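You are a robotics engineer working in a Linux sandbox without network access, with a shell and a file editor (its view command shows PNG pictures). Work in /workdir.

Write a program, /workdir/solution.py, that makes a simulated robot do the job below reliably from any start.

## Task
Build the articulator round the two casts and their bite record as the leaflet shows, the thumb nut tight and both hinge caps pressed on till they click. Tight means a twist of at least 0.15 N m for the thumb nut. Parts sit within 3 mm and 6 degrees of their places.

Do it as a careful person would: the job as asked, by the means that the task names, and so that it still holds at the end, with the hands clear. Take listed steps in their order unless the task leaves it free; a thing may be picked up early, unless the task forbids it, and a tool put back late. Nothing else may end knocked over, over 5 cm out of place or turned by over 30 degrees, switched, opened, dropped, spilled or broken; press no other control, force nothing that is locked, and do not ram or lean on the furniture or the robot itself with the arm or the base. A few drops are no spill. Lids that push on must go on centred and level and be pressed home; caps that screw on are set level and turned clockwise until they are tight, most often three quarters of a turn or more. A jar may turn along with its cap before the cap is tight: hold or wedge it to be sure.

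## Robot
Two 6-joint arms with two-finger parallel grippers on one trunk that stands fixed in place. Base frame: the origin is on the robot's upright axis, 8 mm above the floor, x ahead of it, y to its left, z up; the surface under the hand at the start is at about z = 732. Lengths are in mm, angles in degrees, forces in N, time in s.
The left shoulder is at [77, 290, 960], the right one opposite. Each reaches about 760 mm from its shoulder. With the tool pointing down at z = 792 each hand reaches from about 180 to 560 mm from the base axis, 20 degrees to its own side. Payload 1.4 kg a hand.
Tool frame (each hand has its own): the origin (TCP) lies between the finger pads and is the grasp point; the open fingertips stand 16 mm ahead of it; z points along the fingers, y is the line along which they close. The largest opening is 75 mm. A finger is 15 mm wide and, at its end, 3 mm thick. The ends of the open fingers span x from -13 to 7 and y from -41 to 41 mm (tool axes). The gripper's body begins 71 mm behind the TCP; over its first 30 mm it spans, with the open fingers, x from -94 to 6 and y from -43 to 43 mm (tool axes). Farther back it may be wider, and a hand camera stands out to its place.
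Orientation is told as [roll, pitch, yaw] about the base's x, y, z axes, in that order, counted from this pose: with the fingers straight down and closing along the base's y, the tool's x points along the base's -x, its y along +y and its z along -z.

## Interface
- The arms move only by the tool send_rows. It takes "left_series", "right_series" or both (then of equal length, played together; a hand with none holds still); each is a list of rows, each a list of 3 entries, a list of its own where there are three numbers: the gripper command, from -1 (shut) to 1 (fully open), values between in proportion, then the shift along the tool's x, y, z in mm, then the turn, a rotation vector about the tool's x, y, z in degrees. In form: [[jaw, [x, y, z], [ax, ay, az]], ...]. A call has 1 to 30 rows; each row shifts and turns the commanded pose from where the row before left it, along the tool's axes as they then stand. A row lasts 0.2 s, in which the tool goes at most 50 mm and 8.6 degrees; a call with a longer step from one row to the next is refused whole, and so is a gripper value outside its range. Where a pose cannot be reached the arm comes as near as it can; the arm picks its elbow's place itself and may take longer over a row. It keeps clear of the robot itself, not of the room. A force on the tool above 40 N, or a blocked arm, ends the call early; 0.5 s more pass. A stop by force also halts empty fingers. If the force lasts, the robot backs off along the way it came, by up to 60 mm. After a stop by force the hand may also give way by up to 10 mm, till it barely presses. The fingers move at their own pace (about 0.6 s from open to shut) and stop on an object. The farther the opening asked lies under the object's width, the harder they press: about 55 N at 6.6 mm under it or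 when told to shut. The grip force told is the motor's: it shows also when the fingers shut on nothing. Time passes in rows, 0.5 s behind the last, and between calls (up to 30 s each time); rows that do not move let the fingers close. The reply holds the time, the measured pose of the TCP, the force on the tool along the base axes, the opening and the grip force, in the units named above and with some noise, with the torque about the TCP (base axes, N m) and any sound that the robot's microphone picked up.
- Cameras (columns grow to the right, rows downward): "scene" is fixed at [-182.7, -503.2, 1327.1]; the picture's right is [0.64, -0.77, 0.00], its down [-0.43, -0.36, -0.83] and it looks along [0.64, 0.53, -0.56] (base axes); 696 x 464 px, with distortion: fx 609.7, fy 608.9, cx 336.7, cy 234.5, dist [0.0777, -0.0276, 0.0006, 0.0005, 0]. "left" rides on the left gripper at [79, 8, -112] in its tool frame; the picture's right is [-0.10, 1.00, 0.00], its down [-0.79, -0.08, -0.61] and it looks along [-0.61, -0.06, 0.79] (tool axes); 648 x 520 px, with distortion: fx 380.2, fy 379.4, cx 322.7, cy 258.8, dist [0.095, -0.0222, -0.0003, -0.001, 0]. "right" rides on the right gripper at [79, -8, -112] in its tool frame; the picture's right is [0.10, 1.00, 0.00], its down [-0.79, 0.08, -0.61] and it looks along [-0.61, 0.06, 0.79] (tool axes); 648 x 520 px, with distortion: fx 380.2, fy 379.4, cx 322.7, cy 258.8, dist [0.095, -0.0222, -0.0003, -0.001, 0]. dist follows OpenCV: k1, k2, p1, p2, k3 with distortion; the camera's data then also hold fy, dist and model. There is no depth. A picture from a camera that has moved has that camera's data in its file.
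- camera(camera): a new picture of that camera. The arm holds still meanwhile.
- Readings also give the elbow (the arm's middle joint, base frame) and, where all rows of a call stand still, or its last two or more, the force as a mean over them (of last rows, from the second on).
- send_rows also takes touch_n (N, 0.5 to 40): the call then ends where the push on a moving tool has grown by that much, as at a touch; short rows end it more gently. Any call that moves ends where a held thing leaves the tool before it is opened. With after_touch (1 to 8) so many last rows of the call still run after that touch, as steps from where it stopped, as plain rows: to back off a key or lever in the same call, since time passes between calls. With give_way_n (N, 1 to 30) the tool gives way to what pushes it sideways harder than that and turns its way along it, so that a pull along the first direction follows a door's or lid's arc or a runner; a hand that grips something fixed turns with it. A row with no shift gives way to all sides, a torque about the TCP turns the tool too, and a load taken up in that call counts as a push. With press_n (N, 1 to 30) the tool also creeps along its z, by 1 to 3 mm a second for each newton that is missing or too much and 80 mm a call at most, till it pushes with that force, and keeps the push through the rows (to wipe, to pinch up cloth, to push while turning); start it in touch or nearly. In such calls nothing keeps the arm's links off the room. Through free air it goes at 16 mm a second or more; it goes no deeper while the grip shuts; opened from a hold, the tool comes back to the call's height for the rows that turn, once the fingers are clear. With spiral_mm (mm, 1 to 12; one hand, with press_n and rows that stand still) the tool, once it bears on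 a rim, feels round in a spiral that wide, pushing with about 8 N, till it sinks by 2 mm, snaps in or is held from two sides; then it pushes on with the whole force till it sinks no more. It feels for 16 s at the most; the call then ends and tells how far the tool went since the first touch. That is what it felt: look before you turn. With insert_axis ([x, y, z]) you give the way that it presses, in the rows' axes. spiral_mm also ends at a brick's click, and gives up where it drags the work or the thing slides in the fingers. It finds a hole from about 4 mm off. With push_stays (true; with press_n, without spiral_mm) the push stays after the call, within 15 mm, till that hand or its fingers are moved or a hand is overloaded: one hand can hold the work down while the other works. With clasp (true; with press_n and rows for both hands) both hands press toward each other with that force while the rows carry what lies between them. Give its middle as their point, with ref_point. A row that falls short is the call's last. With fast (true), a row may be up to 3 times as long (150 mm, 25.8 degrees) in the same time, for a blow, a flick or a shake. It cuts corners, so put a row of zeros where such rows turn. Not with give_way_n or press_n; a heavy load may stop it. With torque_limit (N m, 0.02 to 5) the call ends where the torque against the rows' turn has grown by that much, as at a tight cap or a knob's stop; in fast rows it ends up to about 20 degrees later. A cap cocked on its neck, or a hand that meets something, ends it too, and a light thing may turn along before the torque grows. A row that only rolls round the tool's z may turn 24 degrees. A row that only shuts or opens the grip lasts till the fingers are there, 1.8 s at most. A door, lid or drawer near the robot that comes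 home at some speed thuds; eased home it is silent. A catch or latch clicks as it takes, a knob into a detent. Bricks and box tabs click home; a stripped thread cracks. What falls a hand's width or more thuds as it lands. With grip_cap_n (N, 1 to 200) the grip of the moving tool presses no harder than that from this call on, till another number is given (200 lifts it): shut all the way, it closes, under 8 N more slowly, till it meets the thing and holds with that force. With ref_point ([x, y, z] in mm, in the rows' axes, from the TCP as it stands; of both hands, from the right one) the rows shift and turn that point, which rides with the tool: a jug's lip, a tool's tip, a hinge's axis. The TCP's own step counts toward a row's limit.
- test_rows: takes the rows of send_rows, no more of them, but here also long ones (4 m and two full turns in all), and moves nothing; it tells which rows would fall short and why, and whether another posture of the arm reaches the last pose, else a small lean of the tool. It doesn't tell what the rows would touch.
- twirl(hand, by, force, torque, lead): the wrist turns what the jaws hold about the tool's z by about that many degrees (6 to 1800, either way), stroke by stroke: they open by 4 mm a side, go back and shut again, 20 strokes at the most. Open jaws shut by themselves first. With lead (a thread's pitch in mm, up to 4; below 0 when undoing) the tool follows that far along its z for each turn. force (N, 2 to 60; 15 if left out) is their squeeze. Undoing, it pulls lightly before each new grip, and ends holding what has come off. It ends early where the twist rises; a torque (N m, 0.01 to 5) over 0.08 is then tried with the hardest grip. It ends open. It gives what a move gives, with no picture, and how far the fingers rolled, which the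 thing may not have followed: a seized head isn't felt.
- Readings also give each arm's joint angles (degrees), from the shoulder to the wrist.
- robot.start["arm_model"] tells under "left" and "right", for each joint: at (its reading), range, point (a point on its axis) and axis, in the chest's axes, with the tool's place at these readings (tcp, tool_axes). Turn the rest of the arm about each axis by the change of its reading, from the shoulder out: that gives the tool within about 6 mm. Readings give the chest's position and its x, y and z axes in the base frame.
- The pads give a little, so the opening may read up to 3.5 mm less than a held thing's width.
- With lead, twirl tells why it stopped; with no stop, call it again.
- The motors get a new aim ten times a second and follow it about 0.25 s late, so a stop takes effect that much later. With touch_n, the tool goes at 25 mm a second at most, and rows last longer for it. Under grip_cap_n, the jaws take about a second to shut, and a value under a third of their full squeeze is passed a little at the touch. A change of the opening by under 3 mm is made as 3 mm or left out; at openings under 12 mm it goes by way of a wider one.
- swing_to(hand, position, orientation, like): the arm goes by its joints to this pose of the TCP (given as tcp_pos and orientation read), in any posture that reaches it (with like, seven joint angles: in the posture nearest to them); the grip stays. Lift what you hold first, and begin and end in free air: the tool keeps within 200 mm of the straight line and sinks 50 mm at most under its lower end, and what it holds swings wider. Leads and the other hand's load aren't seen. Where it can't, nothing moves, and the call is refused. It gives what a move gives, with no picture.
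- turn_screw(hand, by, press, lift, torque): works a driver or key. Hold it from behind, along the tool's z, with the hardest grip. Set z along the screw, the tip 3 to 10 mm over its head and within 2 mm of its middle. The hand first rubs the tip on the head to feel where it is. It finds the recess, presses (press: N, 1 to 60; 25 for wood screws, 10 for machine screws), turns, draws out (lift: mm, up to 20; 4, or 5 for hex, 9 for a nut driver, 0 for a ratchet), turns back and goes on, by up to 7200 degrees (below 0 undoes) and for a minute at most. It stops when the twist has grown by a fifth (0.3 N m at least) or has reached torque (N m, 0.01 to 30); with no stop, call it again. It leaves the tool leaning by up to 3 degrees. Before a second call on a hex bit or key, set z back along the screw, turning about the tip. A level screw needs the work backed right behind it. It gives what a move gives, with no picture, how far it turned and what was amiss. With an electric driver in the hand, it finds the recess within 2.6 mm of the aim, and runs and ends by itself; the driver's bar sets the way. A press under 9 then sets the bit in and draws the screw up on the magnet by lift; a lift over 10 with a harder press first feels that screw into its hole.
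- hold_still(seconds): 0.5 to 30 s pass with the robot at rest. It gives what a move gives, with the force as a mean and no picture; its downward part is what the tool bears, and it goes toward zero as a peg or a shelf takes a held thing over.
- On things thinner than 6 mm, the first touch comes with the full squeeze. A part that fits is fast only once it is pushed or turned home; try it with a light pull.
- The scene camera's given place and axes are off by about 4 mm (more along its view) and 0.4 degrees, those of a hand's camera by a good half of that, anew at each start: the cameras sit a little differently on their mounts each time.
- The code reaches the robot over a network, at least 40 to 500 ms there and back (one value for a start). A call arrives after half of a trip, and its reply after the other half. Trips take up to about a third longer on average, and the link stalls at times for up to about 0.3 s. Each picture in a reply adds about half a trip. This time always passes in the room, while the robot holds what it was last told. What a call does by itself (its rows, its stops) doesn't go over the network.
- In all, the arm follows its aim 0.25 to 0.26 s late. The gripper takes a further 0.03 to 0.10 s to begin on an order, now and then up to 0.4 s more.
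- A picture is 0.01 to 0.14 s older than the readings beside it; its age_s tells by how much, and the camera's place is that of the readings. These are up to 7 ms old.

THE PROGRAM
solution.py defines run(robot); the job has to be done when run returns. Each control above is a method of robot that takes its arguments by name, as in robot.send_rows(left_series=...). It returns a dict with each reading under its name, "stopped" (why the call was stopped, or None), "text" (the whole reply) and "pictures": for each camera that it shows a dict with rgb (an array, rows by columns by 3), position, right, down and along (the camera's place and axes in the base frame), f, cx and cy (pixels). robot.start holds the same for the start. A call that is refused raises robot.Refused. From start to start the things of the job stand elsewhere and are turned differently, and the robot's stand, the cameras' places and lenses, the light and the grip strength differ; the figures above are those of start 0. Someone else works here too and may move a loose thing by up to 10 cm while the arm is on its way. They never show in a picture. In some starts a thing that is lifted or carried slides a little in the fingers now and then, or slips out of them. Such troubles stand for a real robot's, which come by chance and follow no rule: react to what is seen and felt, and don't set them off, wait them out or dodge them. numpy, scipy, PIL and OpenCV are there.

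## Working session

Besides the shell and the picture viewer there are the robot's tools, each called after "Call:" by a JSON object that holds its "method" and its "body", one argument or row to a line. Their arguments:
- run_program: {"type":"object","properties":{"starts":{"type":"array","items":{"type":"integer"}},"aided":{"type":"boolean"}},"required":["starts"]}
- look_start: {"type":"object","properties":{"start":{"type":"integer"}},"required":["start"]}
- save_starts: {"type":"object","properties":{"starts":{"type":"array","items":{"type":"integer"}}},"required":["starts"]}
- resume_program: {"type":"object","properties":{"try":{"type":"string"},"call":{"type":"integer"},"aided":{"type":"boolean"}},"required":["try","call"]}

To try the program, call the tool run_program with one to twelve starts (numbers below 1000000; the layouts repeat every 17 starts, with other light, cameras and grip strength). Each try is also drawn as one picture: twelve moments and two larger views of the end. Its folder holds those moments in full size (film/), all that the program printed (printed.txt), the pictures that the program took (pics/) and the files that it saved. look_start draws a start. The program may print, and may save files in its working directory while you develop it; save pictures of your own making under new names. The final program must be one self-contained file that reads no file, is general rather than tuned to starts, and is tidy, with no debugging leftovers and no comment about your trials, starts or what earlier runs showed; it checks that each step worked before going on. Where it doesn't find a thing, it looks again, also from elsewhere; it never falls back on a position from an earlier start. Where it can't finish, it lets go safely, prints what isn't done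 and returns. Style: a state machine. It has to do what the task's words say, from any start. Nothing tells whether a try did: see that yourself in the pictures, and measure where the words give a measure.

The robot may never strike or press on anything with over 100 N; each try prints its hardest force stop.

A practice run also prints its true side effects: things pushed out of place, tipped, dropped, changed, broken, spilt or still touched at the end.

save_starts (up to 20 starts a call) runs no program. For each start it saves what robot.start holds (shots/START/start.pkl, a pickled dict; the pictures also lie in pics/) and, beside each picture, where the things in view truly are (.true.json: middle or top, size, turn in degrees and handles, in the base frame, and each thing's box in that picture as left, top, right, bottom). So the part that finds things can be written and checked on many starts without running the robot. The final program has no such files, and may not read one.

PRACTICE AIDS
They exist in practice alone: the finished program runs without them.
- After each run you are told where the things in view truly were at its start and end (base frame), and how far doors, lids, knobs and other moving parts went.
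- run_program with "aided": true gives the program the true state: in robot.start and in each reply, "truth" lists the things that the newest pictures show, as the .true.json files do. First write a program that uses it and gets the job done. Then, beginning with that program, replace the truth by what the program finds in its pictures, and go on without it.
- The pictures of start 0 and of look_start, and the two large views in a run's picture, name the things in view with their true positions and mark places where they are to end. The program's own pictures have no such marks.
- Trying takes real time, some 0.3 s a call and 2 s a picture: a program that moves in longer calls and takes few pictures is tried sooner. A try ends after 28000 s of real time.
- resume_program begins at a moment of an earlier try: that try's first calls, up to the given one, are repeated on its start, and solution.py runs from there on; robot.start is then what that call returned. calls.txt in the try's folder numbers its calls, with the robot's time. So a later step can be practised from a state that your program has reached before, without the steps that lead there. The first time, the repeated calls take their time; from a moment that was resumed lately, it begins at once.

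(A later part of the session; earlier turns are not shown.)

```bash
cd /workdir && wc -l src/* && cat src/j_job.py
```

```text
   118 src/a_geometry.py
   154 src/b_shape.py
   211 src/c_parts.py
   247 src/d_view.py
    69 src/e_kinematics.py
   124 src/f_belief.py
   191 src/g_hand.py
   436 src/h_world.py
   116 src/hh_hunt.py
   415 src/i_planner.py
   670 src/j_job.py
  2751 total
# ---------------------------------------------------------------------------
# The job: each state does one thing, checks it, and names the state to follow
# ---------------------------------------------------------------------------

VIEWPOINTS = ((330, 90, 1005, 0, 15), (380, 60, 1010, 0, 28), (290, 80, 990, 0, 0), (290, 300, 990, 0, 0),
              (370, 290, 1030, 0, 27), (400, 370, 1030, 20, 20))
SWINGS = (0, -15, 15, -28)                          # degrees by which the viewpoints are turned, survey by survey
NEAR, FAR = (150, 210), (270, 220, 170)             # mm between the fingers and what the camera looks at
PECKS = ((0, 0), (0, 0), (0.9, 0), (-0.9, 0), (0, 0.9), (0, -0.9),
         (0, 0), (1.2, 1.2), (-1.2, -1.2), (-1.2, 1.2), (1.2, -1.2))
DIP = np.array([0, 0.45, 0, 0, 0, 0])
WITH_PLAY = (LOWER_CAST, RECORD, UPPER_CAST, ARM, NUT, CAP)
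WELL_SEATED, JUST_SEATED = (2.2, 4.0), (3.0, 6.0)   # mm and degrees
MOST_REPEATS, MOST_SETBACKS, MOST_VISITS = 5, 10, 60
MOST_TURNS, MOST_RETIGHTENINGS = 10, 3
BEARING_DOWN, DRAWING = 8.0, 4.0                    # N
BINDING, TIGHT = 0.17, 0.42                         # N m as read, of which about 0.1 is the joints' friction


def viewpoints(side, swing):
    return [pose((x, side * y, z), rot("z", side * (yaw + swing)) @ rot("y", -tilt) @ DOWNWARD)
            for x, y, z, yaw, tilt in VIEWPOINTS]


class Job:
    def __init__(self, robot):
        self.robot, self.world = robot, World(robot)
        self.hand = self.world.left
        self.part = self.move = self.touch = self.stroke = None
        self.retightenings = 0
        self.visits, self.setbacks, self.silent_presses = (collections.Counter() for _ in range(3))

    def run(self):
        state, trail = self.prepare, collections.deque(maxlen=2 * MOST_REPEATS + 1)
        while state:
            trail.append((state.__name__, self.part))
            self.visits[trail[-1]] += 1
            if self.visits[trail[-1]] > MOST_VISITS:
                print(f"{state.__name__}: tried too often")
                state = self.finish
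            try:
                self.listen()
                if state in (self.lift, self.bring) and trail.count(trail[-1]) > MOST_REPEATS:
                    raise Setback("it gets no further")
                state = state()
            except (Setback, self.robot.Refused) as trouble:
                print(f"{state.__name__}, {self.part.name if self.part else 'bench'}: {trouble}")
                self.setbacks[self.part] += 1
                if state in (self.approach, self.grip, self.insert):
                    self.part.mishaps[self.move.hand, self.move.grip, self.move.tilt] += 1.5
                state = self.recover if self.setbacks[self.part] <= MOST_SETBACKS + 3 else self.finish

    # What is at hand

    @property
    def due(self):
        return next((part for part in self.world.parts if not part.done), None)

    @property
    def held(self):
        return self.part if self.part and self.part.parent is self.hand.tool else None

    @property
    def emptied(self):
        return self.held and self.hand.gap < self.move.grip.width / 3

    @property
    def target(self):
        if self.move.stopover:
            return self.move.stopover[0].placed @ self.move.stopover[1]
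        return self.world.seat_of(self.part)

    @property
    def mouth(self):
        return self.mouth_of(self.move.stopover[0] if self.move.stopover else self.world.frame)

    @property
    def lead(self):
        return apply(self.part.rest, self.part.kind.lead)

    @property
    def lead_in_view(self):
        """Whether the hand's own camera sees the part's leading end, and from well above."""
        ray = unit(apply(inverse(self.hand.camera.rest), self.lead))
        return abs(ray[1]) < 0.58 * ray[2] and self.hand.camera.placed[2, :3] @ ray < -0.25

    @property
    def height(self):
        return self.height_over(self.target)

    @property
    def skew(self):
        """How far the upper cast is turned against the arm."""
        return wrap(yaw_of(self.world.named["upper cast"].placed) - yaw_of(self.world.named["arm"].placed))

    @property
    def askew(self):
        return abs(self.skew) > 2.8 and self.retightenings < MOST_RETIGHTENINGS

    def mouth_of(self, holder):
        return {self.world.bench: 0, self.world.stand: 25}.get(holder, self.part.kind.mouth)

    def height_over(self, place):
        return apply(self.part.placed - place, self.part.kind.lead)[2]

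    def holding_at(self, height, aside=(0, 0)):
        return shifted(self.target, (*aside, height)) @ inverse(self.part.rest)

    def listen(self):
        """A cap clicks as it goes home, and pops as it comes off."""
        caps = [part for part in self.world.parts if part.kind is CAP]
        while self.hand.sounds:
            clicked = self.hand.sounds.pop(0) != "pop"
            if self.part in caps:
                self.part.fastened = clicked
                print(f"the {self.part.name} has {'clicked' if clicked else 'come off'}")
            elif not clicked:
                for cap in caps:
                    cap.fastened = False

    def accept(self):
        part = self.part
        limits = WELL_SEATED if self.setbacks[part] < 2 else JUST_SEATED
        part.set_on = part.parent is self.world.frame and (part.fastened or part.sits(self.world.seat_of(part), limits))
        return part.set_on

    # Movements

    def travel(self, hand, joints):
        hand.synchronise()
        if not hand.is_at(joints):
            held = self.held if hand is self.hand else None
            for leg in Room(self.world, hand, [held], other_joints=hand.other.joints).way(joints, held):
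                hand.follow(leg)

    def go_to(self, tool):
        self.travel(self.hand, self.hand.joints_for(tool))

    def take_over(self, hand, opening):
        self.travel(hand.other, PARKED)
        self.hand = hand
        if hand.opening != opening:
            hand.set_jaws(opening)

    def rise(self, by):
        hand, tool = self.hand, self.hand.tool.placed
        goal = withdrawn(tool, by) if hand.opening else shifted(tool, by * UP)
        hand.follow(hand.line(hand.joints, within_range(hand.joints_for(goal)), 6))

    def watch(self, complaint):
        """Complains unless the part shows where it should be, or something stands in front of it."""
        sight = self.world.look(self.hand)
        if self.part not in (*sight.confirmed, *sight.screened) or self.emptied:
            raise Setback(complaint)
        return sight

    def look_round(self, point, distances=NEAR):
        for hand in (self.hand, self.hand.other):
            for tool in Room(self.world, hand).vantages(point, distances):
                self.take_over(hand, WIDE_OPEN)
                self.go_to(tool)
                yield self.world.look(hand)

    def look_from_aside(self):
        """Only the free hand's camera shows well how the held part lies along the other camera's line of sight."""
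        other, lead, sights = self.hand.other, apply(self.part.placed, self.part.kind.lead), []
        self.world.belief.loosen(self.part, self.part.possible(in_fingers(self.part.rest, CREEPING)), 1.0)
        with contextlib.suppress(Setback):
            for tool in Room(self.world, other, other_joints=self.hand.joints).vantages(lead, NEAR):
                self.travel(other, other.joints_for(tool))
                sights.append(self.world.look(other))
        self.travel(other, PARKED)
        return sights

    def track_down(self, sights):
        """Where the sights seem to show the part fallen, looks closer; tells whether it is there."""
        world, part = self.world, self.part
        placed = Hunt(world, part, sights).find()
        if placed is not None:
            placed = Hunt(world, part, sights + list(self.look_round(apply(placed, part.shape.middle)))).confirm(placed)
        if placed is not None and not part.found:
            world.settle(part, placed)
        return part.found

    def touch_down(self):
        """Sets the shut fingers' tips on the part; gives the point of them that bears."""
        def tips(above):
            return touching(touch.attitude, self.part.middle + touch.spot + above * UP)

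        touch, hand, tip = self.touch, self.touch.hand, fingertip(self.touch.attitude)
        self.take_over(hand, touch.opening)
        self.go_to(tips(16))
        self.watch("it is not under the fingers")
        hand.set_jaws(0, 30)
        hand.settle(tips(5), tip, slack=1.5)
        for above in (1, -1.5):
            hand.creep(tips(above), tip, free=False)
        return tip

    def lift_off(self):
        self.hand.relax()
        self.rise(20)
        self.hand.set_jaws(self.touch.opening)

    def take_hold(self):
        """From now on the part rides with the tool; the fingers have squared and centred it."""
        part, move, tool = self.part, self.move, self.hand.tool
        missed = to_twist(inverse(tool.placed @ pose(PAD)) @ part.placed @ move.pick @ pose(PAD))
        rest = pose(PAD) @ from_twist(missed * [1, 0, 1, 0, 1, 0]) @ pose(-PAD) @ inverse(move.place)
        move.origin = part.parent, part.rest @ move.pick @ inverse(move.place)
        part.attach(tool, rest, in_fingers(rest, spread([0.6, 0.4, 0.5], [0.7, 1.5, 0.8])))

    def give_up_hold(self):
        parent = self.move.stopover[0] if self.move.stopover else self.world.frame
        self.part.attach(parent, inverse(parent.placed) @ self.part.placed, spread([0.6, 0.6, 1.0], 1.2))
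        self.part.lie_flat()

    def set_down(self):
        """Lowers the held part onto whatever lies under it."""
        room, skin = Room(self.world, self.hand, [self.part]), apply(self.part.placed, self.part.shape.skin)
        drop = next((drop for drop in range(0, 400, 2) if room.distances(skin - drop * UP).min() < 1), 0)
        self.hand.synchronise()
        self.hand.glide(shifted(self.hand.tool.placed, -drop * UP), free=False)

    def align(self, gate, aside):
        """Poises the part so that a dip of the shoulder alone takes it through the height gate."""
        def poised():
            return hand.tool_at(hand.joints_for(self.holding_at(gate, aside)) - DIP)

        hand = self.hand
        for _ in range(3):
            off = hand.missing(poised(), self.lead)
            hand.settle(poised(), self.lead, 1 if norm(off[:3]) < 6 else 3)
            if norm(off[:3]) < 6 and norm(off[3:]) < np.radians(2):
                return
            self.watch("it is not seen in the fingers")

    def lower(self, gate, aside):
        """Goes down in steps, the smallest where the part may meet something, and pushes only where it stops."""
        push, goal, lowest = 0.0, gate - 1, self.height
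        while push < 6 and self.height > -4 and not self.part.fastened:
            self.hand.creep(self.holding_at(goal, aside), self.lead, -push * UP, free=False)
            self.listen()
            push, lowest = push + 2.5 if lowest - self.height < 1 else 0, min(lowest, self.height)
            goal = self.height - (5 if self.part.kind.proud + 2 < self.height < self.mouth - 4 else 2.5)
        self.hand.relax()
        self.world.jostle()

    def centre(self, watched, offset=np.eye(4)):
        """Eases what the fingers hold, with more force where it sticks, till the watched parts lie about their places."""
        def place(part):
            return self.world.seat_of(part) if part.kind in (NUT, CAP) else self.world.frame.placed @ offset @ part.seat

        hand, force, level = self.hand, NO_FORCE, self.hand.tool.placed[2, 3]
        for clear in (1, 1.2, 2, 2.5, 3, 3):
            shifts, turns, _ = zip(*(part.misfit(place(part)) for part in watched))
            shift, middle = np.mean(shifts, 0), np.mean([part.middle for part in watched], 0)
            if norm(shift[:2]) < 1 and abs(turns[0]) < min(2, 100 / watched[0].shape.radius):
                break
            lift = np.clip(clear - shift[2], min(level - hand.tool.placed[2, 3], 0), 2)
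            goal = pose(middle - shift * [1, 1, 0] + lift * UP, rot("z", -turns[0])) @ pose(-middle) @ hand.tool.placed
            hand.creep(goal, PAD, force, free=False)
            if not self.held:
                force = np.clip(force + hand.missing(goal, PAD)[:3] * [0.7, 0.7, 0], -5, 5)
                hand.relax()
            self.world.jostle(0.3)
            self.world.look(hand)

    # States: finding and fetching

    def prepare(self):
        for hand in self.world.hands:
            self.travel(hand, PARKED)
            for opening in (WIDE_OPEN / 2, WIDE_OPEN):
                hand.set_jaws(opening)
                self.world.study_fingers(hand)
        return self.survey

    def survey(self):
        """Both hands look over the bench; only a good fit of the frame shows that a hand's errors have been learnt."""
        def look_from(hand, tools):
            for tool in tools:
                self.take_over(hand, WIDE_OPEN)
                self.go_to(tool)
                best[hand] = max(best[hand], world.look(hand).confirmed.get(world.frame, 0))

        world, tried, best = self.world, self.visits["survey", None], collections.Counter()
        for hand in world.hands:
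            look_from(hand, viewpoints(SIDE[hand.name], SWINGS[(tried - 1) % len(SWINGS)]))
        if world.site is None:
            print("the frame is nowhere to be seen")
            return self.start_afresh if tried < 2 * len(SWINGS) else self.finish
        for hand in world.hands:
            if best[hand] < SURE_FIT:
                look_from(hand, Room(world, hand).vantages(world.frame.middle, FAR))
        world.site = world.frame.placed
        return self.start_afresh if min(best.values()) < SURE_FIT and tried < 3 else self.choose

    def start_afresh(self):
        self.world = World(self.robot)
        self.hand, reply = self.world.left, self.robot.hold_still(seconds=0.5)
        for hand in self.world.hands:
            hand.take(reply)
        return self.prepare

    def choose(self):
        """A part that is missing is sought at once, and again when its turn has come."""
        world = self.world
        missing = (thing for thing in (world.frame, *world.parts) if not thing.found)
        self.part = next((thing for thing in missing if thing is world.frame or not self.visits["search", thing]), self.due)
        if self.part is None:
            return self.inspect
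        if not self.part.found:
            return self.search
        if not self.part.set_on:
            return self.look_ahead
        return self.reach_nut if self.part.kind is NUT else self.press

    def look_ahead(self):
        """A loose part that the growing articulator would wall in is put aside beforehand."""
< truncated lines 333-364 >
                if self.move:
                    self.part = others[0]
                    return self.approach
        if not self.touch:
            raise Setback("no grasp takes it to its seat")
        return self.draw

    def draw(self):
        part, tip = self.part, self.touch_down()
        hand, start = self.hand, self.hand.tool.placed
        hand.lean([hand.joints], DRAWING, tip)
        goal = hand.joints_for(shifted(hand.tool.placed, self.touch.shift))
        hand.follow(hand.line(hand.joints, goal, 4), -DRAWING * UP, tip, free=False)
        drawn = shifted(part.placed, apply(hand.tool.placed - start, tip) * [1, 1, 0])
        part.rest = inverse(part.parent.placed) @ drawn
        part.unsettle()
        self.lift_off()
        self.watch("it did not follow the fingers")
        return self.choose

    def approach(self):
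        part, move = self.part, self.move
        self.take_over(move.hand, move.grip.opening)
        planned = part.placed
        self.go_to(withdrawn(planned @ move.pick, hover(part.shape, planned, planned @ move.pick)))
        self.watch("it is no longer there")
        change = to_twist(inverse(planned @ move.pick) @ part.placed @ move.pick)
        return self.choose if norm(change[:3]) > 6 or norm(change[3:]) > np.radians(8) else self.grip

    def grip(self):
        part, move, hand = self.part, self.move, self.hand
        clear = hover(part.shape, part.placed, part.placed @ move.pick)
        hand.settle(withdrawn(part.placed @ move.pick, clear - 2), slack=4)
        hand.glide(withdrawn(part.placed @ move.pick, 5), 6)
        self.watch("it is not between the fingers")
        if norm(hand.missing(part.placed @ move.pick, PAD)[[0, 1, 5]] * [1, 1, 30]) > 12:
            raise Setback("it has moved")
        hand.settle(part.placed @ move.pick, slack=1.2)
        if norm(hand.missing(part.placed @ move.pick, PAD)[:3]) > 4:
            raise Setback("the fingers do not get round it")
        hand.set_jaws(0, part.kind.squeeze)
        if not -5 < hand.gap - move.grip.width < 4:
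            raise Setback(f"the fingers closed to {hand.gap} mm")
        self.take_hold()
        return self.lift

    def lift(self):
        holder, rest = self.move.origin
        self.rise(np.clip(self.mouth_of(holder) + 25 - self.height_over(holder.placed @ rest), 10, 120))
        self.watch("it did not come up with the fingers")
        return self.carry if self.height_over(holder.placed @ rest) > self.mouth_of(holder) + 12 else self.lift

    def carry(self):
        part, move = self.part, self.move
        slide = to_twist(pose(-PAD) @ part.rest @ move.place @ pose(PAD))
        if norm(slide * [1, 1, 1, 40, 40, 40]) > 5:
            if Room(self.world, self.hand, [part]).cost(self.holding_at(0), self.mouth + 15, move.grip.opening) > 14:
                return self.turn_back
        return self.bring

    def turn_back(self):
        """The part is put down to be gripped anew."""
        self.move.stopover = Planner(self.world, self.part).resting_place(self.move)
        return self.bring

    def bring(self):
        self.go_to(self.holding_at(self.mouth + 15))
        assured = self.watch("it is not seen in the fingers").shows_articulator or self.move.stopover
        if not assured and not any(sight.shows_articulator for sight in self.look_from_aside()):
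            self.world.frame.found = False
            raise Setback("the frame is not where it was")
        goal = self.holding_at(self.mouth + 15)
        near = norm(self.hand.missing(goal, self.lead) * [1, 1, 1, 80, 80, 80]) < 12
        return self.insert if near or self.hand.is_at(self.hand.joints_for(goal)) else self.carry

    # States: fitting

    def insert(self):
        gate = self.mouth
        for tried, aside in enumerate(PECKS):
            if (tried or not self.lead_in_view) and not any(aside):
                self.look_from_aside()
            self.align(gate, aside)
            self.lower(gate, aside)
            self.watch("it is not seen in the fingers")
            if self.height < self.part.kind.proud:
                return self.release if self.move.stopover or self.part.fastened else self.true_up
            gate = min(self.height, self.mouth)
        raise Setback("it does not go in")

    def true_up(self):
        """A part that has play is centred, and set down again if that has lifted it."""
        seated = self.height
        if self.part.kind in WITH_PLAY:
            self.centre([self.part])
        if self.height > seated + 3:
            self.lower(self.height, (0, 0))
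            if self.height > self.part.kind.proud:
                raise Setback("it does not go back down")
        return self.release

    def release(self):
        self.give_up_hold()
        self.hand.set_jaws(self.move.grip.opening)
        self.rise(hover(self.part.shape, self.part.placed, self.hand.tool.placed))
        return self.verify

    def verify(self):
        part = self.part
        self.world.jostle(0.5)
        if part in self.world.look(self.hand).confirmed and (self.move.stopover or self.accept()):
            return self.choose
        self.world.belief.loosen(part, part.possible(PLAY), 1.0)
        if not sum(part in sight.confirmed for sight in itertools.islice(self.look_round(part.middle), 2)):
            raise Setback("it is not where it was put")
        if not (self.move.stopover or self.accept()):
            raise Setback("it does not sit right")
        return self.choose

    # States: fastening

    def reach_nut(self):
        self.stroke = stroke = Planner(self.world, self.part).stroke()
        self.take_over(stroke.hand, stroke.opening)
        self.go_to(stroke.tool(self.part.middle + 24 * UP, stroke.halfway))
        self.watch("it is not on the stud")
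        self.hand.glide(stroke.tool(self.part.middle + 4 * UP, stroke.halfway))
        return self.grip_nut

    def grip_nut(self):
        nut, hand, stroke = self.part, self.hand, self.stroke
        yaw = stroke.halfway if nut.fastened else stroke.first - 2 * STROKE_STEP
        hand.follow(stroke.arc(nut.middle + 2 * UP, yaw))
        self.world.jostle()
        self.world.belief.loosen(nut, spread([0, 0, 0.6], 0), 1.0)
        self.watch("it is not on the stud")
        hand.settle(stroke.tool(nut.middle + 1.0 * UP, yaw), slack=2)
        hand.set_jaws(0, nut.kind.squeeze / (2 if nut.fastened else 1))
        if not -4 < hand.gap - nut.kind.grips[0].width < 4:
            raise Setback(f"the fingers closed to {hand.gap} mm")
        if not nut.fastened:
            return self.straighten_cast
        return self.slacken if self.askew else self.centre_arm

    def straighten_cast(self):
        """As long as nothing bears down on it, the upper cast turns along with the nut."""
        stroke = self.stroke
        middle = stroke.middle
        for lift in (1, 2, 3):
            self.world.jostle(0.5)
            self.world.look(self.hand)
            if -0.5 < self.skew < 3:
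                break
            self.hand.follow(stroke.arc(middle + lift * UP, stroke.yaw + 1.3 * (1.5 - self.skew)), free=False)
        return self.tighten

    def tighten(self):
        """Turns on step by step, reading the twist, till the stroke ends or the nut stands against the full twist."""
        nut, hand, stroke = self.part, self.hand, self.stroke
        path = np.array([hand.joints] + stroke.drawn_arc(self.world.place_of(nut)))
        ways = np.tanh((path[np.minimum(np.arange(len(path)) + 8, len(path) - 1)] - np.roll(path, 1, 0)) / 0.02)
        at, twist, wary, firm = 0, 0.0, 0, 0
        hand.lean([hand.joints], BEARING_DOWN)
        while at < len(path) - 1 and not nut.fastened:
            steps = (8, 16, 24) if not wary else (4,) if twist < TIGHT else (1,)
            stops = np.unique(np.minimum(at + np.array(steps), len(path) - 1))
            hand.squeeze = 60 if wary else nut.kind.squeeze
            hand.lean(path[stops] + hand.friction_at(path[at]) * ways[stops], BEARING_DOWN, twist=max(twist - 0.1, 0))
            at, twist = stops[-1], hand.reading("torque")[2]
            wary = 4 if twist > BINDING else max(wary - 1, 0)
            firm = firm + (3 if twist > TIGHT else 1) if twist > TIGHT - 0.07 else 0
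            nut.fastened = firm >= 6
        hand.relax()
        if not nut.fastened:
            return self.open_nut
        print(f"the {nut.name} stands against a twist of {twist:.2f} N m")
        return self.centre_arm

    def open_nut(self):
        self.hand.set_jaws(self.stroke.opening)
        self.stroke.turned += max(self.stroke.first - self.stroke.yaw, 90)
        if self.stroke.turned > MOST_TURNS * 360 and not self.part.fastened:
            self.part.set_on = False
            raise Setback("it does not get tight")
        return self.grip_nut

    def slacken(self):
        """Undoes the nut just enough for the upper cast to come free of the arm."""
        stroke = self.stroke
        self.part.fastened = False
        self.retightenings += 1
        self.hand.squeeze = 60
        self.hand.follow(stroke.arc(stroke.middle + 0.5 * UP, stroke.yaw + 36), free=False)
        self.world.jostle()
        return self.straighten_cast

    def centre_arm(self):
        """The tight nut is a handle for the arm and the upper cast, whose teeth can also push the bite record back."""
        record, *top = (self.world.named[name] for name in ("bite record", "arm", "upper cast"))
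        self.world.jostle(0.5)
        self.world.look(self.hand)
        if self.askew:
            return self.open_nut
        for overshoot in (1.5, 2.3, 3.1):
            stray = max(apply(record.rest - record.seat, [(0, 0, 0), (-22, 0, 0)])[:, :2], key=norm)
            if norm(stray) > 1.6:
                x, y = -overshoot * unit(stray)
                self.centre(top, upright(x, 1.15 * y, 0, -y))
        self.centre(top, upright(0, 0, 0, -self.skew / 6))
        self.hand.set_jaws(self.stroke.opening)
        self.rise(24)
        self.world.jostle()
        self.watch("it is not on the stud")
        return self.choose

    def press(self):
        """Presses the cap with the shut fingers' tips, harder and harder till it clicks."""
        self.touch = min(Planner(self.world, self.part).touches(np.zeros(3)), key=lambda touch: touch.cost, default=None)
        if not self.touch:
            raise Setback("neither hand gets at it")
        tip = self.touch_down()
        for force in range(6, 36, 4):
            self.hand.lean([self.hand.joints], force, tip)
            self.listen()
            if self.part.fastened:
                break
        self.lift_off()
        return self.check_cap

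    def check_cap(self):
        """A cap that gives no click when pressed again, but stands no higher than its seat, has clicked unheard."""
        cap = self.part
        self.world.jostle(0.5)
        self.world.belief.loosen(cap, spread([0, 0, 1.5], 0), 1.0)
        self.watch("it is not on its post")
        self.silent_presses[cap] += not cap.fastened
        if not cap.fastened and self.silent_presses[cap] % 2 == 0:
            cap.fastened = cap.set_on = cap.misfit(self.world.seat_of(cap))[0][2] < 1.3
        if not cap.fastened:
            raise Setback("it did not click")
        return self.choose

    def inspect(self):
        world = self.world
        world.jostle()
        for _ in self.look_round(apply(world.frame.placed, (9, 0, 70))):
            pass
        movable = [part for part in world.parts if part.kind in (RECORD, UPPER_CAST, ARM, NUT, CAP, PIN)]
        if self.visits["inspect", None] > 3 or all(part.sits(world.place_of(part), WELL_SEATED) for part in movable):
            return self.finish
        self.part = world.named["thumb nut"]
        return self.reach_nut

    # States: setbacks and the end

    def recover(self):
        part, hand, world = self.part, self.hand, self.world
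        hand.synchronise()
        if self.held and not self.emptied:
            self.rise(np.clip(self.mouth + 15 - self.height, 10, 100))
            world.belief.loosen(part, part.possible(SLID), 1.0)
            world.look(hand)
            if not self.emptied:
                return self.carry if self.setbacks[part] % 2 and world.frame.found else self.turn_back
        if self.held:
            part.attach(world.bench, inverse(world.bench.placed) @ part.placed, ANYWHERE)
            part.found, part.fallen = False, True
        if hand.opening == 0:
            hand.set_jaws(hand.gap + SPARE_OPENING)
        self.rise(30)
        return self.look_again if self.setbacks[part] <= MOST_SETBACKS else self.finish

    def look_again(self):
        """A part that does not show where it should be has been moved; after more than one setback it may have toppled."""
        part = self.part
        if part in self.world.parts and part.parent:
            suspect = part.loose and self.setbacks[part] > 1
            part.unsettle()
            scores = (sight.confirmed.get(part, 0) for sight in self.look_round(part.middle))
            if not (part.found and any(score > (SURE_FIT if suspect else GOOD_FIT) for score in scores)):
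                part.found = part.set_on = part.fastened = False
                part.fallen |= suspect
        return self.choose

    def search(self):
        """Looks round where the thing last was, and from there on all over the bench."""
        world, sought = self.world, self.part
        last = np.r_[(sought if sought.parent else world.frame).middle[:2], world.bench.placed[2, 3]]
        spots = apply(world.site, list(itertools.product((-110, 60, 230), range(-420, 421, 168), [0])))
        for spot in (last, *spots[np.argsort(norm(spots - last))]):
            sights = list(itertools.takewhile(lambda _: not sought.found, self.look_round(spot, FAR)))
            if sought.found or (sought.parent and sought is not world.frame and self.track_down(sights)):
                return self.choose
        print(f"the {sought.name} is nowhere to be seen")
        return self.choose if self.visits["search", sought] < 3 else self.finish

    def finish(self):
        with contextlib.suppress(Setback, self.robot.Refused):
            if self.held:
                self.set_down()
        for hand in (self.hand, self.hand.other):
            try:
                if hand.opening == 0:
                    hand.set_jaws(hand.gap + SPARE_OPENING)
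                self.travel(hand, PARKED)
            except (Setback, self.robot.Refused) as trouble:
                print(f"the {hand.name} hand is not clear: {trouble}")
        for part in self.world.parts:
            if not part.set_on:
                print(f"not done: the {part.name} is not fitted")
            elif not part.done:
                print(f"not done: the {part.name} is not fastened")
            elif not part.sits(self.world.place_of(part), JUST_SEATED):
                print(f"not done: the {part.name} sits off its place")


def run(robot):
    Job(robot).run()
```

```bash
cd /workdir
sed -n 330,366p src/j_job.py; ls runs/061_start6003/film; ls runs/061_start6003/pics | wc -l; head -5 runs/061_start6003/calls.txt; ls runs/061_start6003/pics | tail -5
```

```text
                        return self.approach
        return self.plan

    def plan(self):
        self.move = Planner(self.world, self.part).next_move()
        return self.approach if self.move else self.make_room

    def make_room(self):
        """No grasp serves: the part is drawn to where one does. For the top-heavy table, that is the last resort."""
        self.touch = Planner(self.world, self.part).drag()
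        wary = self.part.kind is INCISAL_TABLE and self.visits["make_room", self.part] <= 3
        return self.draw if self.touch and not wary else self.clear_away

    def clear_away(self):
        """A part that is in the way is put aside."""
        world, part = self.world, self.part
        loose = [other for other in world.parts if other.found and not other.set_on and other is not part]
        nearest = sorted(loose, key=lambda other: norm(other.middle - part.middle))[:3]
        for others in (others for count in (1, 2, 3) for others in itertools.combinations(nearest, count)):
            without = Planner(world, part, others)
            if without.picks or (not self.touch and without.drag()):
                planner = Planner(world, others[0])
                self.move = planner.picks and planner.next_move(planner.picks)
                if self.move:
                    self.part = others[0]
                    return self.approach
        if not self.touch:
            raise Setback("no grasp takes it to its seat")
        return self.draw

    def draw(self):
        part, tip = self.part, self.touch_down()
        hand, start = self.hand, self.hand.tool.placed
        hand.lean([hand.joints], DRAWING, tip)
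        goal = hand.joints_for(shifted(hand.tool.placed, self.touch.shift))
        hand.follow(hand.line(hand.joints, goal, 4), -DRAWING * UP, tip, free=False)
        drawn = shifted(part.placed, apply(hand.tool.placed - start, tip) * [1, 1, 0])
00_0s.png
01_54s.png
02_108s.png
03_180s.png
04_289s.png
05_454s.png
06_731s.png
07_903s.png
08_1111s.png
09_1371s.png
10_1689s.png
11_2033s.png
416
1 0.9 s swing_to
2 5.7 s send_rows
3 8.8 s send_rows
4 9.2 s camera
5 10.9 s send_rows
987_right.png
995_right.json
995_right.png
997_right.json
997_right.png
```

View /workdir/runs/061_start6003/film.png

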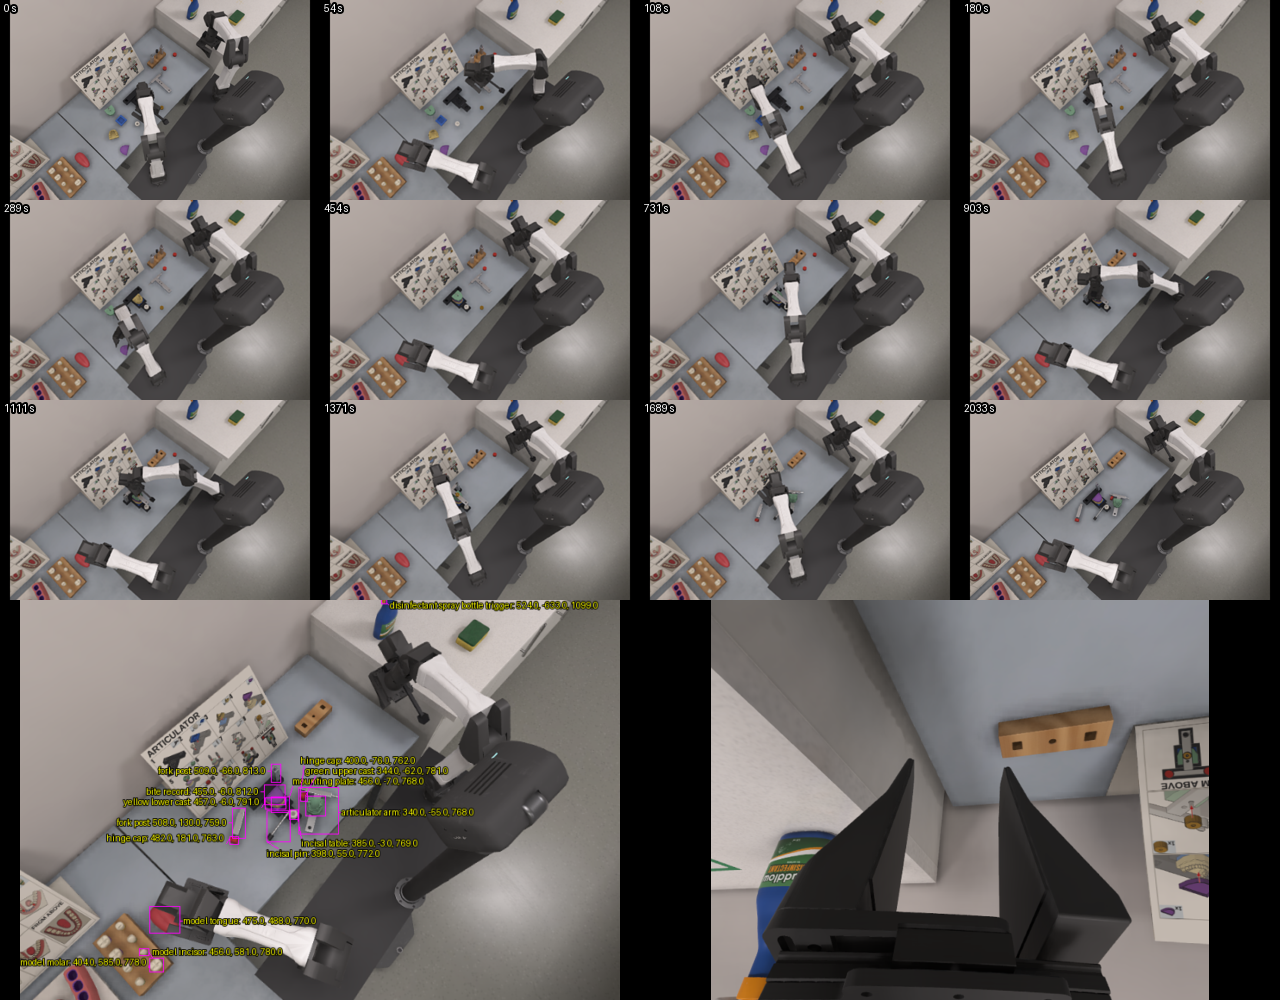

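```bash
cd /workdir && awk '$2>1280 && $2<1560' runs/061_start6003/calls.txt | awk '{printf "%s:%s:%s  ", $1,$2,$4} END {print ""}' | sed 's/send_rows/r/g; s/camera/CAM/g' | fold -w 220; ls runs/061_start6003/pics | grep png | awk -F_ '$1>660 && $1<800' | tr '\n' ' '
```

```text
638:1281.7:r  639:1284.3:r  640:1284.6:CAM  641:1287.1:r  642:1291.5:r  643:1295.7:r  644:1295.9:CAM  645:1298.6:r  646:1298.9:CAM  647:1301.8:r  648:1303.7:r  649:1305.7:r  650:1307.7:r  651:1309.7:r  652:1311.6:r  653:
1313.7:r  654:1315.7:r  655:1317.6:r  656:1319.7:r  657:1321.7:r  658:1322.9:r  659:1323.2:CAM  660:1326.0:r  661:1328.8:r  662:1329.0:CAM  663:1339.0:r  664:1340.4:r  665:1342.8:r  666:1347.8:r  667:1350.8:r  668:1351.1
:CAM  669:1355.6:r  670:1357.6:r  671:1359.6:r  672:1361.7:r  673:1363.6:r  674:1364.8:r  675:1366.0:r  676:1367.2:r  677:1368.4:r  678:1370.8:r  679:1372.5:r  680:1372.8:CAM  681:1379.7:r  682:1382.2:r  683:1386.5:r  68
4:1389.1:r  685:1389.4:CAM  686:1391.6:r  687:1393.9:r  688:1394.2:CAM  689:1396.4:r  690:1398.3:r  691:1400.3:r  692:1402.3:r  693:1405.2:r  694:1407.8:r  695:1408.0:CAM  696:1410.2:r  697:1415.2:r  698:1417.8:r  699:14
18.1:CAM  700:1421.1:r  701:1421.3:CAM  702:1424.2:r  703:1426.4:r  704:1428.5:r  705:1430.5:r  706:1432.4:r  707:1434.4:r  708:1436.4:r  709:1438.4:r  710:1440.4:r  711:1442.4:r  712:1444.3:r  713:1446.3:r  714:1448.3:r
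  715:1449.5:r  716:1449.8:CAM  717:1452.7:r  718:1453.0:CAM  719:1456.0:r  720:1456.3:CAM  721:1459.3:r  722:1459.6:CAM  723:1462.7:r  724:1463.0:CAM  725:1465.6:r  726:1468.2:r  727:1468.5:CAM  728:1474.0:r  729:1476.6
:r  730:1479.6:r  731:1482.6:r  732:1482.9:CAM  733:1487.7:r  734:1489.7:r  735:1491.7:r  736:1493.8:r  737:1495.8:r  738:1497.0:r  739:1498.3:r  740:1499.4:r  741:1500.6:r  742:1501.8:r  743:1504.1:r  744:1505.7:r  745:
1506.0:CAM  746:1508.8:r  747:1511.7:r  748:1515.7:r  749:1518.5:r  750:1518.8:CAM  751:1521.0:r  752:1523.6:r  753:1524.0:CAM  754:1526.2:r  755:1528.2:r  756:1531.0:r  757:1534.3:r  758:1534.6:CAM  759:1538.3:r  760:15
43.2:r  761:1545.0:r  762:1545.2:CAM  763:1548.3:r  764:1548.6:CAM  765:1551.6:r  766:1553.6:r  767:1555.6:r  768:1557.6:r  769:1559.6:r  
663_right.png 665_right.png 667_right.png 669_right.png 679_right.png 682_right.png 685_right.png 690_right.png 693_right.png 699_right.png 703_right.png 705_right.png 719_right.png 722_right.png 728_left.png 741_left.png 746_right.png 749_right.png 756_right.png 760_right.png 762_right.png 778_right.png 780_right.png 782_right.png 784_right.png 786_right.png 789_right.png 794_right.png 
```

```bash
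cd /workdir && cat src/g_hand.py && cat dev/mont.py
```

```text
# ---------------------------------------------------------------------------
# Moving a soft arm exactly: commands lead the joints by their friction and load
# ---------------------------------------------------------------------------

class Setback(Exception):
    """A step did not work."""


CAMERA_MOUNT = {"left": from_twist([80.49, 7.14, -111.49, -0.4973, -0.54676, 1.60152]),
                "right": from_twist([79.49, -6.96, -111.98, -0.53443, -0.48377, 1.41511])}
STIFFNESS = np.radians([80, 80, 80, 10, 10, 10])              # N m per degree
FRICTION = np.array([0.3, 0.45, 0.2, 0.55, 0.6, 0.6])         # degrees that a moving joint trails
FRICTION_BY_WEIGHT = np.array([0, 1.0, 0.52, 0.3, 0, 0])      # and more, the more weight it bears
SMALLEST_STEP = np.array([0.25, 0.17, 0.6, 0.14, 0.15, 0.5])  # degrees; smaller steps are lost in stick and slip
NO_FORCE = np.zeros(3)


class Hand:
    def __init__(self, robot, belief, name):
        self.robot, self.name = robot, name
        self.reply = robot.start
        self.linkage = Linkage(belief, name, self.read_joints())
        self.tool = Node(belief, self.linkage, np.eye(4), spread(0.5, 0.1))
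        self.camera = Node(belief, self.tool, CAMERA_MOUNT[name], spread(2.5, 0.25))
        self.told_mount = inverse(self.read_pose()) @ View(robot.start["pictures"][name]).told
        self.command, self.load, self.roughness = self.joints, np.zeros(6), np.ones(6)
        self.opening, self.squeeze = WIDE_OPEN, 30.0
        self.in_step, self.sounds = False, []
        self.other = None

    def reading(self, what):
        return np.array(self.reply[f"{self.name}_{what}"], float)

    def read_pose(self):
        turn = Rotation.from_euler("xyz", self.reading("orientation"), degrees=True)
        return pose(self.reading("tcp_pos"), turn.as_matrix() @ DOWNWARD)

    def read_joints(self):
        """The joint angles, with the rounding of their readings taken out by way of the pose's."""
        joints, told = np.delete(self.reading("joint angles"), 2), self.read_pose()
        points, axes, tool = chain(self.name, joints)
        slopes = np.c_[np.radians(np.cross(axes, tool[:3, 3] - points)), axes, np.eye(6)].T
        misses = np.r_[told[:3, 3] - tool[:3, 3], np.degrees(to_twist(told @ inverse(tool))[3:]), np.zeros(6)]
        return joints + np.linalg.lstsq(slopes, misses, rcond=None)[0]

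    @property
    def joints(self):
        return self.linkage.joints

    @property
    def gap(self):
        return float(self.reading("finger_gap"))

    @property
    def blocked(self):
        return norm(self.reading("ft_force")) > 12

    def is_at(self, joints):
        return np.abs(joints - self.joints).max() <= 1

    def joints_for(self, tool):
        return self.linkage.joints_for(tool @ inverse(self.tool.rest))

    def tool_at(self, joints):
        return self.linkage.tool_at(joints) @ self.tool.rest

    def friction_at(self, joints):
        return self.roughness * (FRICTION + FRICTION_BY_WEIGHT * np.abs(levers(joints)))

    def take(self, reply):
        self.reply = reply
        self.sounds += re.findall("snap|click|pop", str(reply.get("heard")))
        self.linkage.follow(self.read_joints())

    def picture(self):
        view = View(self.robot.camera(camera=self.name)["pictures"][self.name])
        self.linkage.follow(backward(self.name, view.told @ inverse(self.told_mount)))
        return view

    def synchronise(self):
        """Makes the commanded pose a known one; rows only tell steps from it."""
        if self.in_step:
            return
        here = self.read_pose()
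        try:
            self.take(self.robot.swing_to(hand=self.name, position=self.reading("tcp_pos").tolist(),
                                          orientation=self.reading("orientation").tolist()))
            self.in_step = True
        except self.robot.Refused:
            return
        self.command = backward(self.name, here)

    def rows_to(self, command):
        for count in itertools.count(1):
            poses = [forward(self.name, joints) for joints in np.linspace(self.command, command, count + 1)]
            steps = np.array([to_twist(inverse(a) @ b) for a, b in zip(poses, poses[1:])])
            if norm(steps[:, :3]).max() < 48 and norm(steps[:, 3:]).max() < np.radians(8.4):
                self.command, jaw = command, 2 * self.opening / WIDE_OPEN - 1
                return [[jaw, step[:3].tolist(), np.degrees(step[3:]).tolist()] for step in steps]

    def send(self, commands):
        rows = [row for command in commands for row in self.rows_to(command)]
        for first in range(0, len(rows), 30):
            series = {f"{self.name}_series": rows[first:first + 30]}
            self.take(self.robot.send_rows(**series, grip_cap_n=self.squeeze))
            reasons = [f"{key}: {text}" for key, text in self.reply.items()
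                       if text and (key.startswith("stopped") or "out of reach" in key)]
            if reasons:
                self.command, self.in_step = self.joints, False
                raise Setback(reasons[0])

    def follow(self, path, force=NO_FORCE, point=PAD, free=True):
        """Goes through these joint angles and comes to rest, all the while pushing with the force at a point of the tool."""
        before, path = self.joints, np.vstack([self.joints, path, *[path[-1]] * 3])
        way, friction = np.tanh(np.diff(path[:-3], axis=0) / 0.02), self.friction_at(path[-1])
        lead = friction * np.vstack([0.8 * way[0], way, way[-1], way[-1], 0.4 * way[-1]])
        if force.any():
            lead += [self.lead_for(joints, point, force) for joints in path]
        self.send(path + self.load + lead)
        if free and not self.blocked:
            steady = np.abs(way[-3:].mean(0)) > 0.95
            short = np.clip(path[-1] - self.joints, -1, 1) * steady * np.where(np.abs(path[-1] - before) > 1.5, 1, 0.6)
            self.load = np.clip(self.load + 0.55 * short, -2.5, 2.5)
            self.roughness = np.clip(self.roughness + 0.15 * short * way[-1] / friction, 0.7, 1.6)

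    def line(self, start, goal, pace):
        """Joint angles along a straight way between two sets of them, pace mm apart."""
        a, b = self.tool_at(start), self.tool_at(goal)
        count = int(max(norm(b[:3, 3] - a[:3, 3]), 4 * np.abs(goal - start).max()) / pace) + 1
        swung = np.linspace(start, goal, count + 1)[1:]
        straight = np.array([self.joints_for(pose(position, self.tool_at(joints)[:3, :3]))
                             for joints, position in zip(swung, np.linspace(a[:3, 3], b[:3, 3], count + 1)[1:])])
        return straight if min(map(leeway, straight)) > -1 else swung

    def glide(self, goal, pace=8.0, free=True):
        joints = self.joints_for(goal)
        if leeway(joints) < -4:
            raise Setback("the arm does not reach there")
        self.follow(self.line(self.joints, joints, pace), free=free)

    def missing(self, goal, point):
        """The shift of a point of the tool, and the turn, that would bring the tool to the goal."""
        here = self.tool.placed
        return np.r_[apply(goal, point) - apply(here, point), to_twist(goal @ inverse(here))[3:]]

    def lead_for(self, joints, point, force, twist=0.0):
        """The lead of the joints for a force at a point of the tool and a twist about the upright."""
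        torques = joint_torques(self.name, joints, force, apply(forward(self.name, joints), point))
        return (torques + twist * chain(self.name, joints)[1][:, 2]) / STIFFNESS

    def step_to(self, goal, point, slack=1.0):
        """The joints' step to a goal near by; where the elbow or the trunk joint would jump, the wrist makes up for it."""
        twists = self.linkage.twists(self.joints)
        twists[:3] += np.cross(twists[3:].T, apply(self.tool.placed, point)).T
        weights, missing, moving = np.array([1, 1, 0.6, 30, 30, 50]), self.missing(goal, point), np.ones(6, bool)
        for joint in (2, 0, 0):
            step = np.linalg.lstsq(weights[:, None] * twists * moving, weights * missing, rcond=1e-6)[0]
            moving[joint] = abs(step[joint]) > SMALLEST_STEP[joint]
        moving &= np.abs(step) > SMALLEST_STEP * [1, slack, 1, slack, slack, slack]
        return moving * (step + np.sign(step) * JOINT_PLAY + self.linkage.play)

    def creep(self, goal, point, force=NO_FORCE, free=True):
        path = np.linspace(self.joints, self.joints + self.step_to(goal, point), 3)[1:]
        self.follow(path, force, point, free)

    def settle(self, goal, point=PAD, slack=1.0):
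        for _ in range(6):
            step = self.step_to(goal, point, slack)
            if not step.any():
                return
            if np.abs(step).max() > 3:
                self.glide(goal)
            else:
                self.creep(goal, point)
            if self.blocked:
                self.relax()
                raise Setback("the hand has met something")

    def lean(self, path, push, point=PAD, twist=0.0):
        """Aims at these joint angles in turn, pushing down at a point of the tool and twisting clockwise."""
        commands = [joints + self.load + self.lead_for(joints, point, -push * UP, -twist) for joints in path]
        self.send(commands if len(commands) > 1 else [(self.command + commands[0]) / 2, commands[0]])

    def relax(self):
        self.lean([self.joints], 0.0)

    def set_jaws(self, opening, squeeze=None):
        self.opening, self.squeeze = float(np.clip(opening, 0, WIDE_OPEN)), squeeze or self.squeeze
        self.send([self.command] * (3 if opening else 7))


import sys,cv2,numpy as np,glob,os
# usage: mont.py out cols scale [flip] [crop=x0,y0,x1,y1] files...
out=sys.argv[1];cols=int(sys.argv[2]);sc=float(sys.argv[3]);a=sys.argv[4:]
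flip='flip' in a;crop=[x for x in a if x.startswith('crop=')];fs=[x for x in a if x!='flip' and not x.startswith('crop=')]
ims=[]
for f in fs:
    im=cv2.imread(f)
    if crop:
        x0,y0,x1,y1=map(int,crop[0][5:].split(','));im=im[y0:y1,x0:x1]
    if flip: im=im[::-1,::-1]
    if os.environ.get('G'): im=(255*(im/255.)**float(os.environ['G'])).astype(np.uint8)
    im=cv2.resize(im,None,fx=sc,fy=sc,interpolation=cv2.INTER_CUBIC if sc>1 else cv2.INTER_AREA)
    if ims and im.shape!=ims[0].shape: im=cv2.resize(im,ims[0].shape[1::-1])
    cv2.putText(im,os.path.basename(f)[:-4],(3,14),0,0.5,(0,255,255),1);ims.append(im)
while len(ims)%cols: ims.append(ims[0]*0)
cv2.imwrite(out,np.vstack([np.hstack(ims[i:i+cols]) for i in range(0,len(ims),cols)]))
```

```bash
cd /workdir && P=runs/061_start6003/pics; grep -c camera runs/061_start6003/calls.txt; ls $P | grep png | wc -l; python3 - <<'EOF'
import os
P='/workdir/runs/061_start6003/'
cams=[l.split() for l in open(P+'calls.txt') if 'camera' in l]
pics=sorted([f for f in os.listdir(P+'pics') if f.endswith('png')],key=lambda f:int(f.split('_')[0]))
print(len(cams),len(pics)); print(pics[:8]); print([c[0] for c in cams[:8]])
print(pics[-40:]); print([(c[0],c[1]) for c in cams[-45:]])
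EOF
cat $P/746_right.json
```

```text
205
208
205 208
['000_scene.png', '000_left.png', '000_right.png', '005_left.png', '008_left.png', '013_right.png', '015_right.png', '018_left.png']
['4', '6', '10', '12', '14', '16', '18', '20']
['893_right.png', '895_right.png', '897_right.png', '902_right.png', '904_right.png', '913_right.png', '917_right.png', '924_right.png', '933_right.png', '935_right.png', '942_right.png', '946_right.png', '948_right.png', '955_right.png', '962_right.png', '969_right.png', '974_right.png', '976_left.png', '979_left.png', '987_right.png', '995_right.png', '997_right.png', '1002_right.png', '1004_right.png', '1010_right.png', '1012_right.png', '1017_right.png', '1019_right.png', '1024_right.png', '1025_right.png', '1030_right.png', '1032_right.png', '1038_right.png', '1040_right.png', '1045_right.png', '1047_right.png', '1052_right.png', '1053_right.png', '1058_right.png', '1060_right.png']
[('812', '1648.8'), ('814', '1655.1'), ('819', '1674.8'), ('823', '1683.6'), ('825', '1689.4'), ('828', '1701.7'), ('830', '1707.2'), ('832', '1712.5'), ('837', '1732.8'), ('839', '1736.2'), ('848', '1754.5'), ('852', '1764.1'), ('859', '1777.5'), ('867', '1792.7'), ('869', '1795.5'), ('876', '1808.2'), ('880', '1814.4'), ('882', '1817.2'), ('889', '1830.2'), ('896', '1843.2'), ('903', '1856.4'), ('908', '1864.6'), ('910', '1870.7'), ('912', '1876.6'), ('920', '1896.3'), ('928', '1910.4'), ('930', '1913.3'), ('935', '1921.3'), ('937', '1924.2'), ('943', '1934.3'), ('945', '1937.1'), ('950', '1945.6'), ('952', '1948.7'), ('957', '1957.1'), ('958', '1958.1'), ('963', '1966.6'), ('965', '1969.7'), ('970', '1978.2'), ('972', '1981.3'), ('977', '1989.8'), ('979', '1993.1'), ('984', '2001.6'), ('985', '2003.2'), ('990', '2011.8'), ('992', '2014.9')]
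{"position": [373.9, -353.6, 823.7], "right": [0.6756, 0.7346, -0.0626], "down": [0.119, -0.0249, 0.9926], "along": [0.7275, -0.6781, -0.1043], "f": 380.2, "cx": 322.7, "cy": 258.8, "fy": 379.4, "dist": [0.095, -0.0222, -0.0003, -0.001, 0], "model": "radial", "age_s": 0.014}
```

```bash
cd /workdir && cat > dev/picmap.py <<'EOF'
import os,sys
P=sys.argv[1]+'/'; t0,t1=map(float,sys.argv[2:4])
cams=[l.split() for l in open(P+'calls.txt') if 'camera' in l]
pics=sorted([f for f in os.listdir(P+'pics') if f.endswith('png')],key=lambda f:int(f.split('_')[0]))[3:]
for c,p in zip(cams,pics):
    if t0<=float(c[1])<=t1:
        print(c[0],c[1],p,file=sys.stderr); print(P+'pics/'+p)
EOF
F=$(python3 dev/picmap.py runs/061_start6003 1500 1660); python3 dev/mont.py /tmp/m.png 5 0.55 flip $F
```

```text
745 1506.0 807_right.png
750 1518.8 812_right.png
753 1524.0 816_right.png
758 1534.6 821_right.png
762 1545.2 825_right.png
764 1548.6 827_right.png
801 1620.8 865_right.png
804 1627.4 868_right.png
807 1634.3 871_right.png
809 1640.5 873_right.png
812 1648.8 876_right.png
814 1655.1 878_right.png
```

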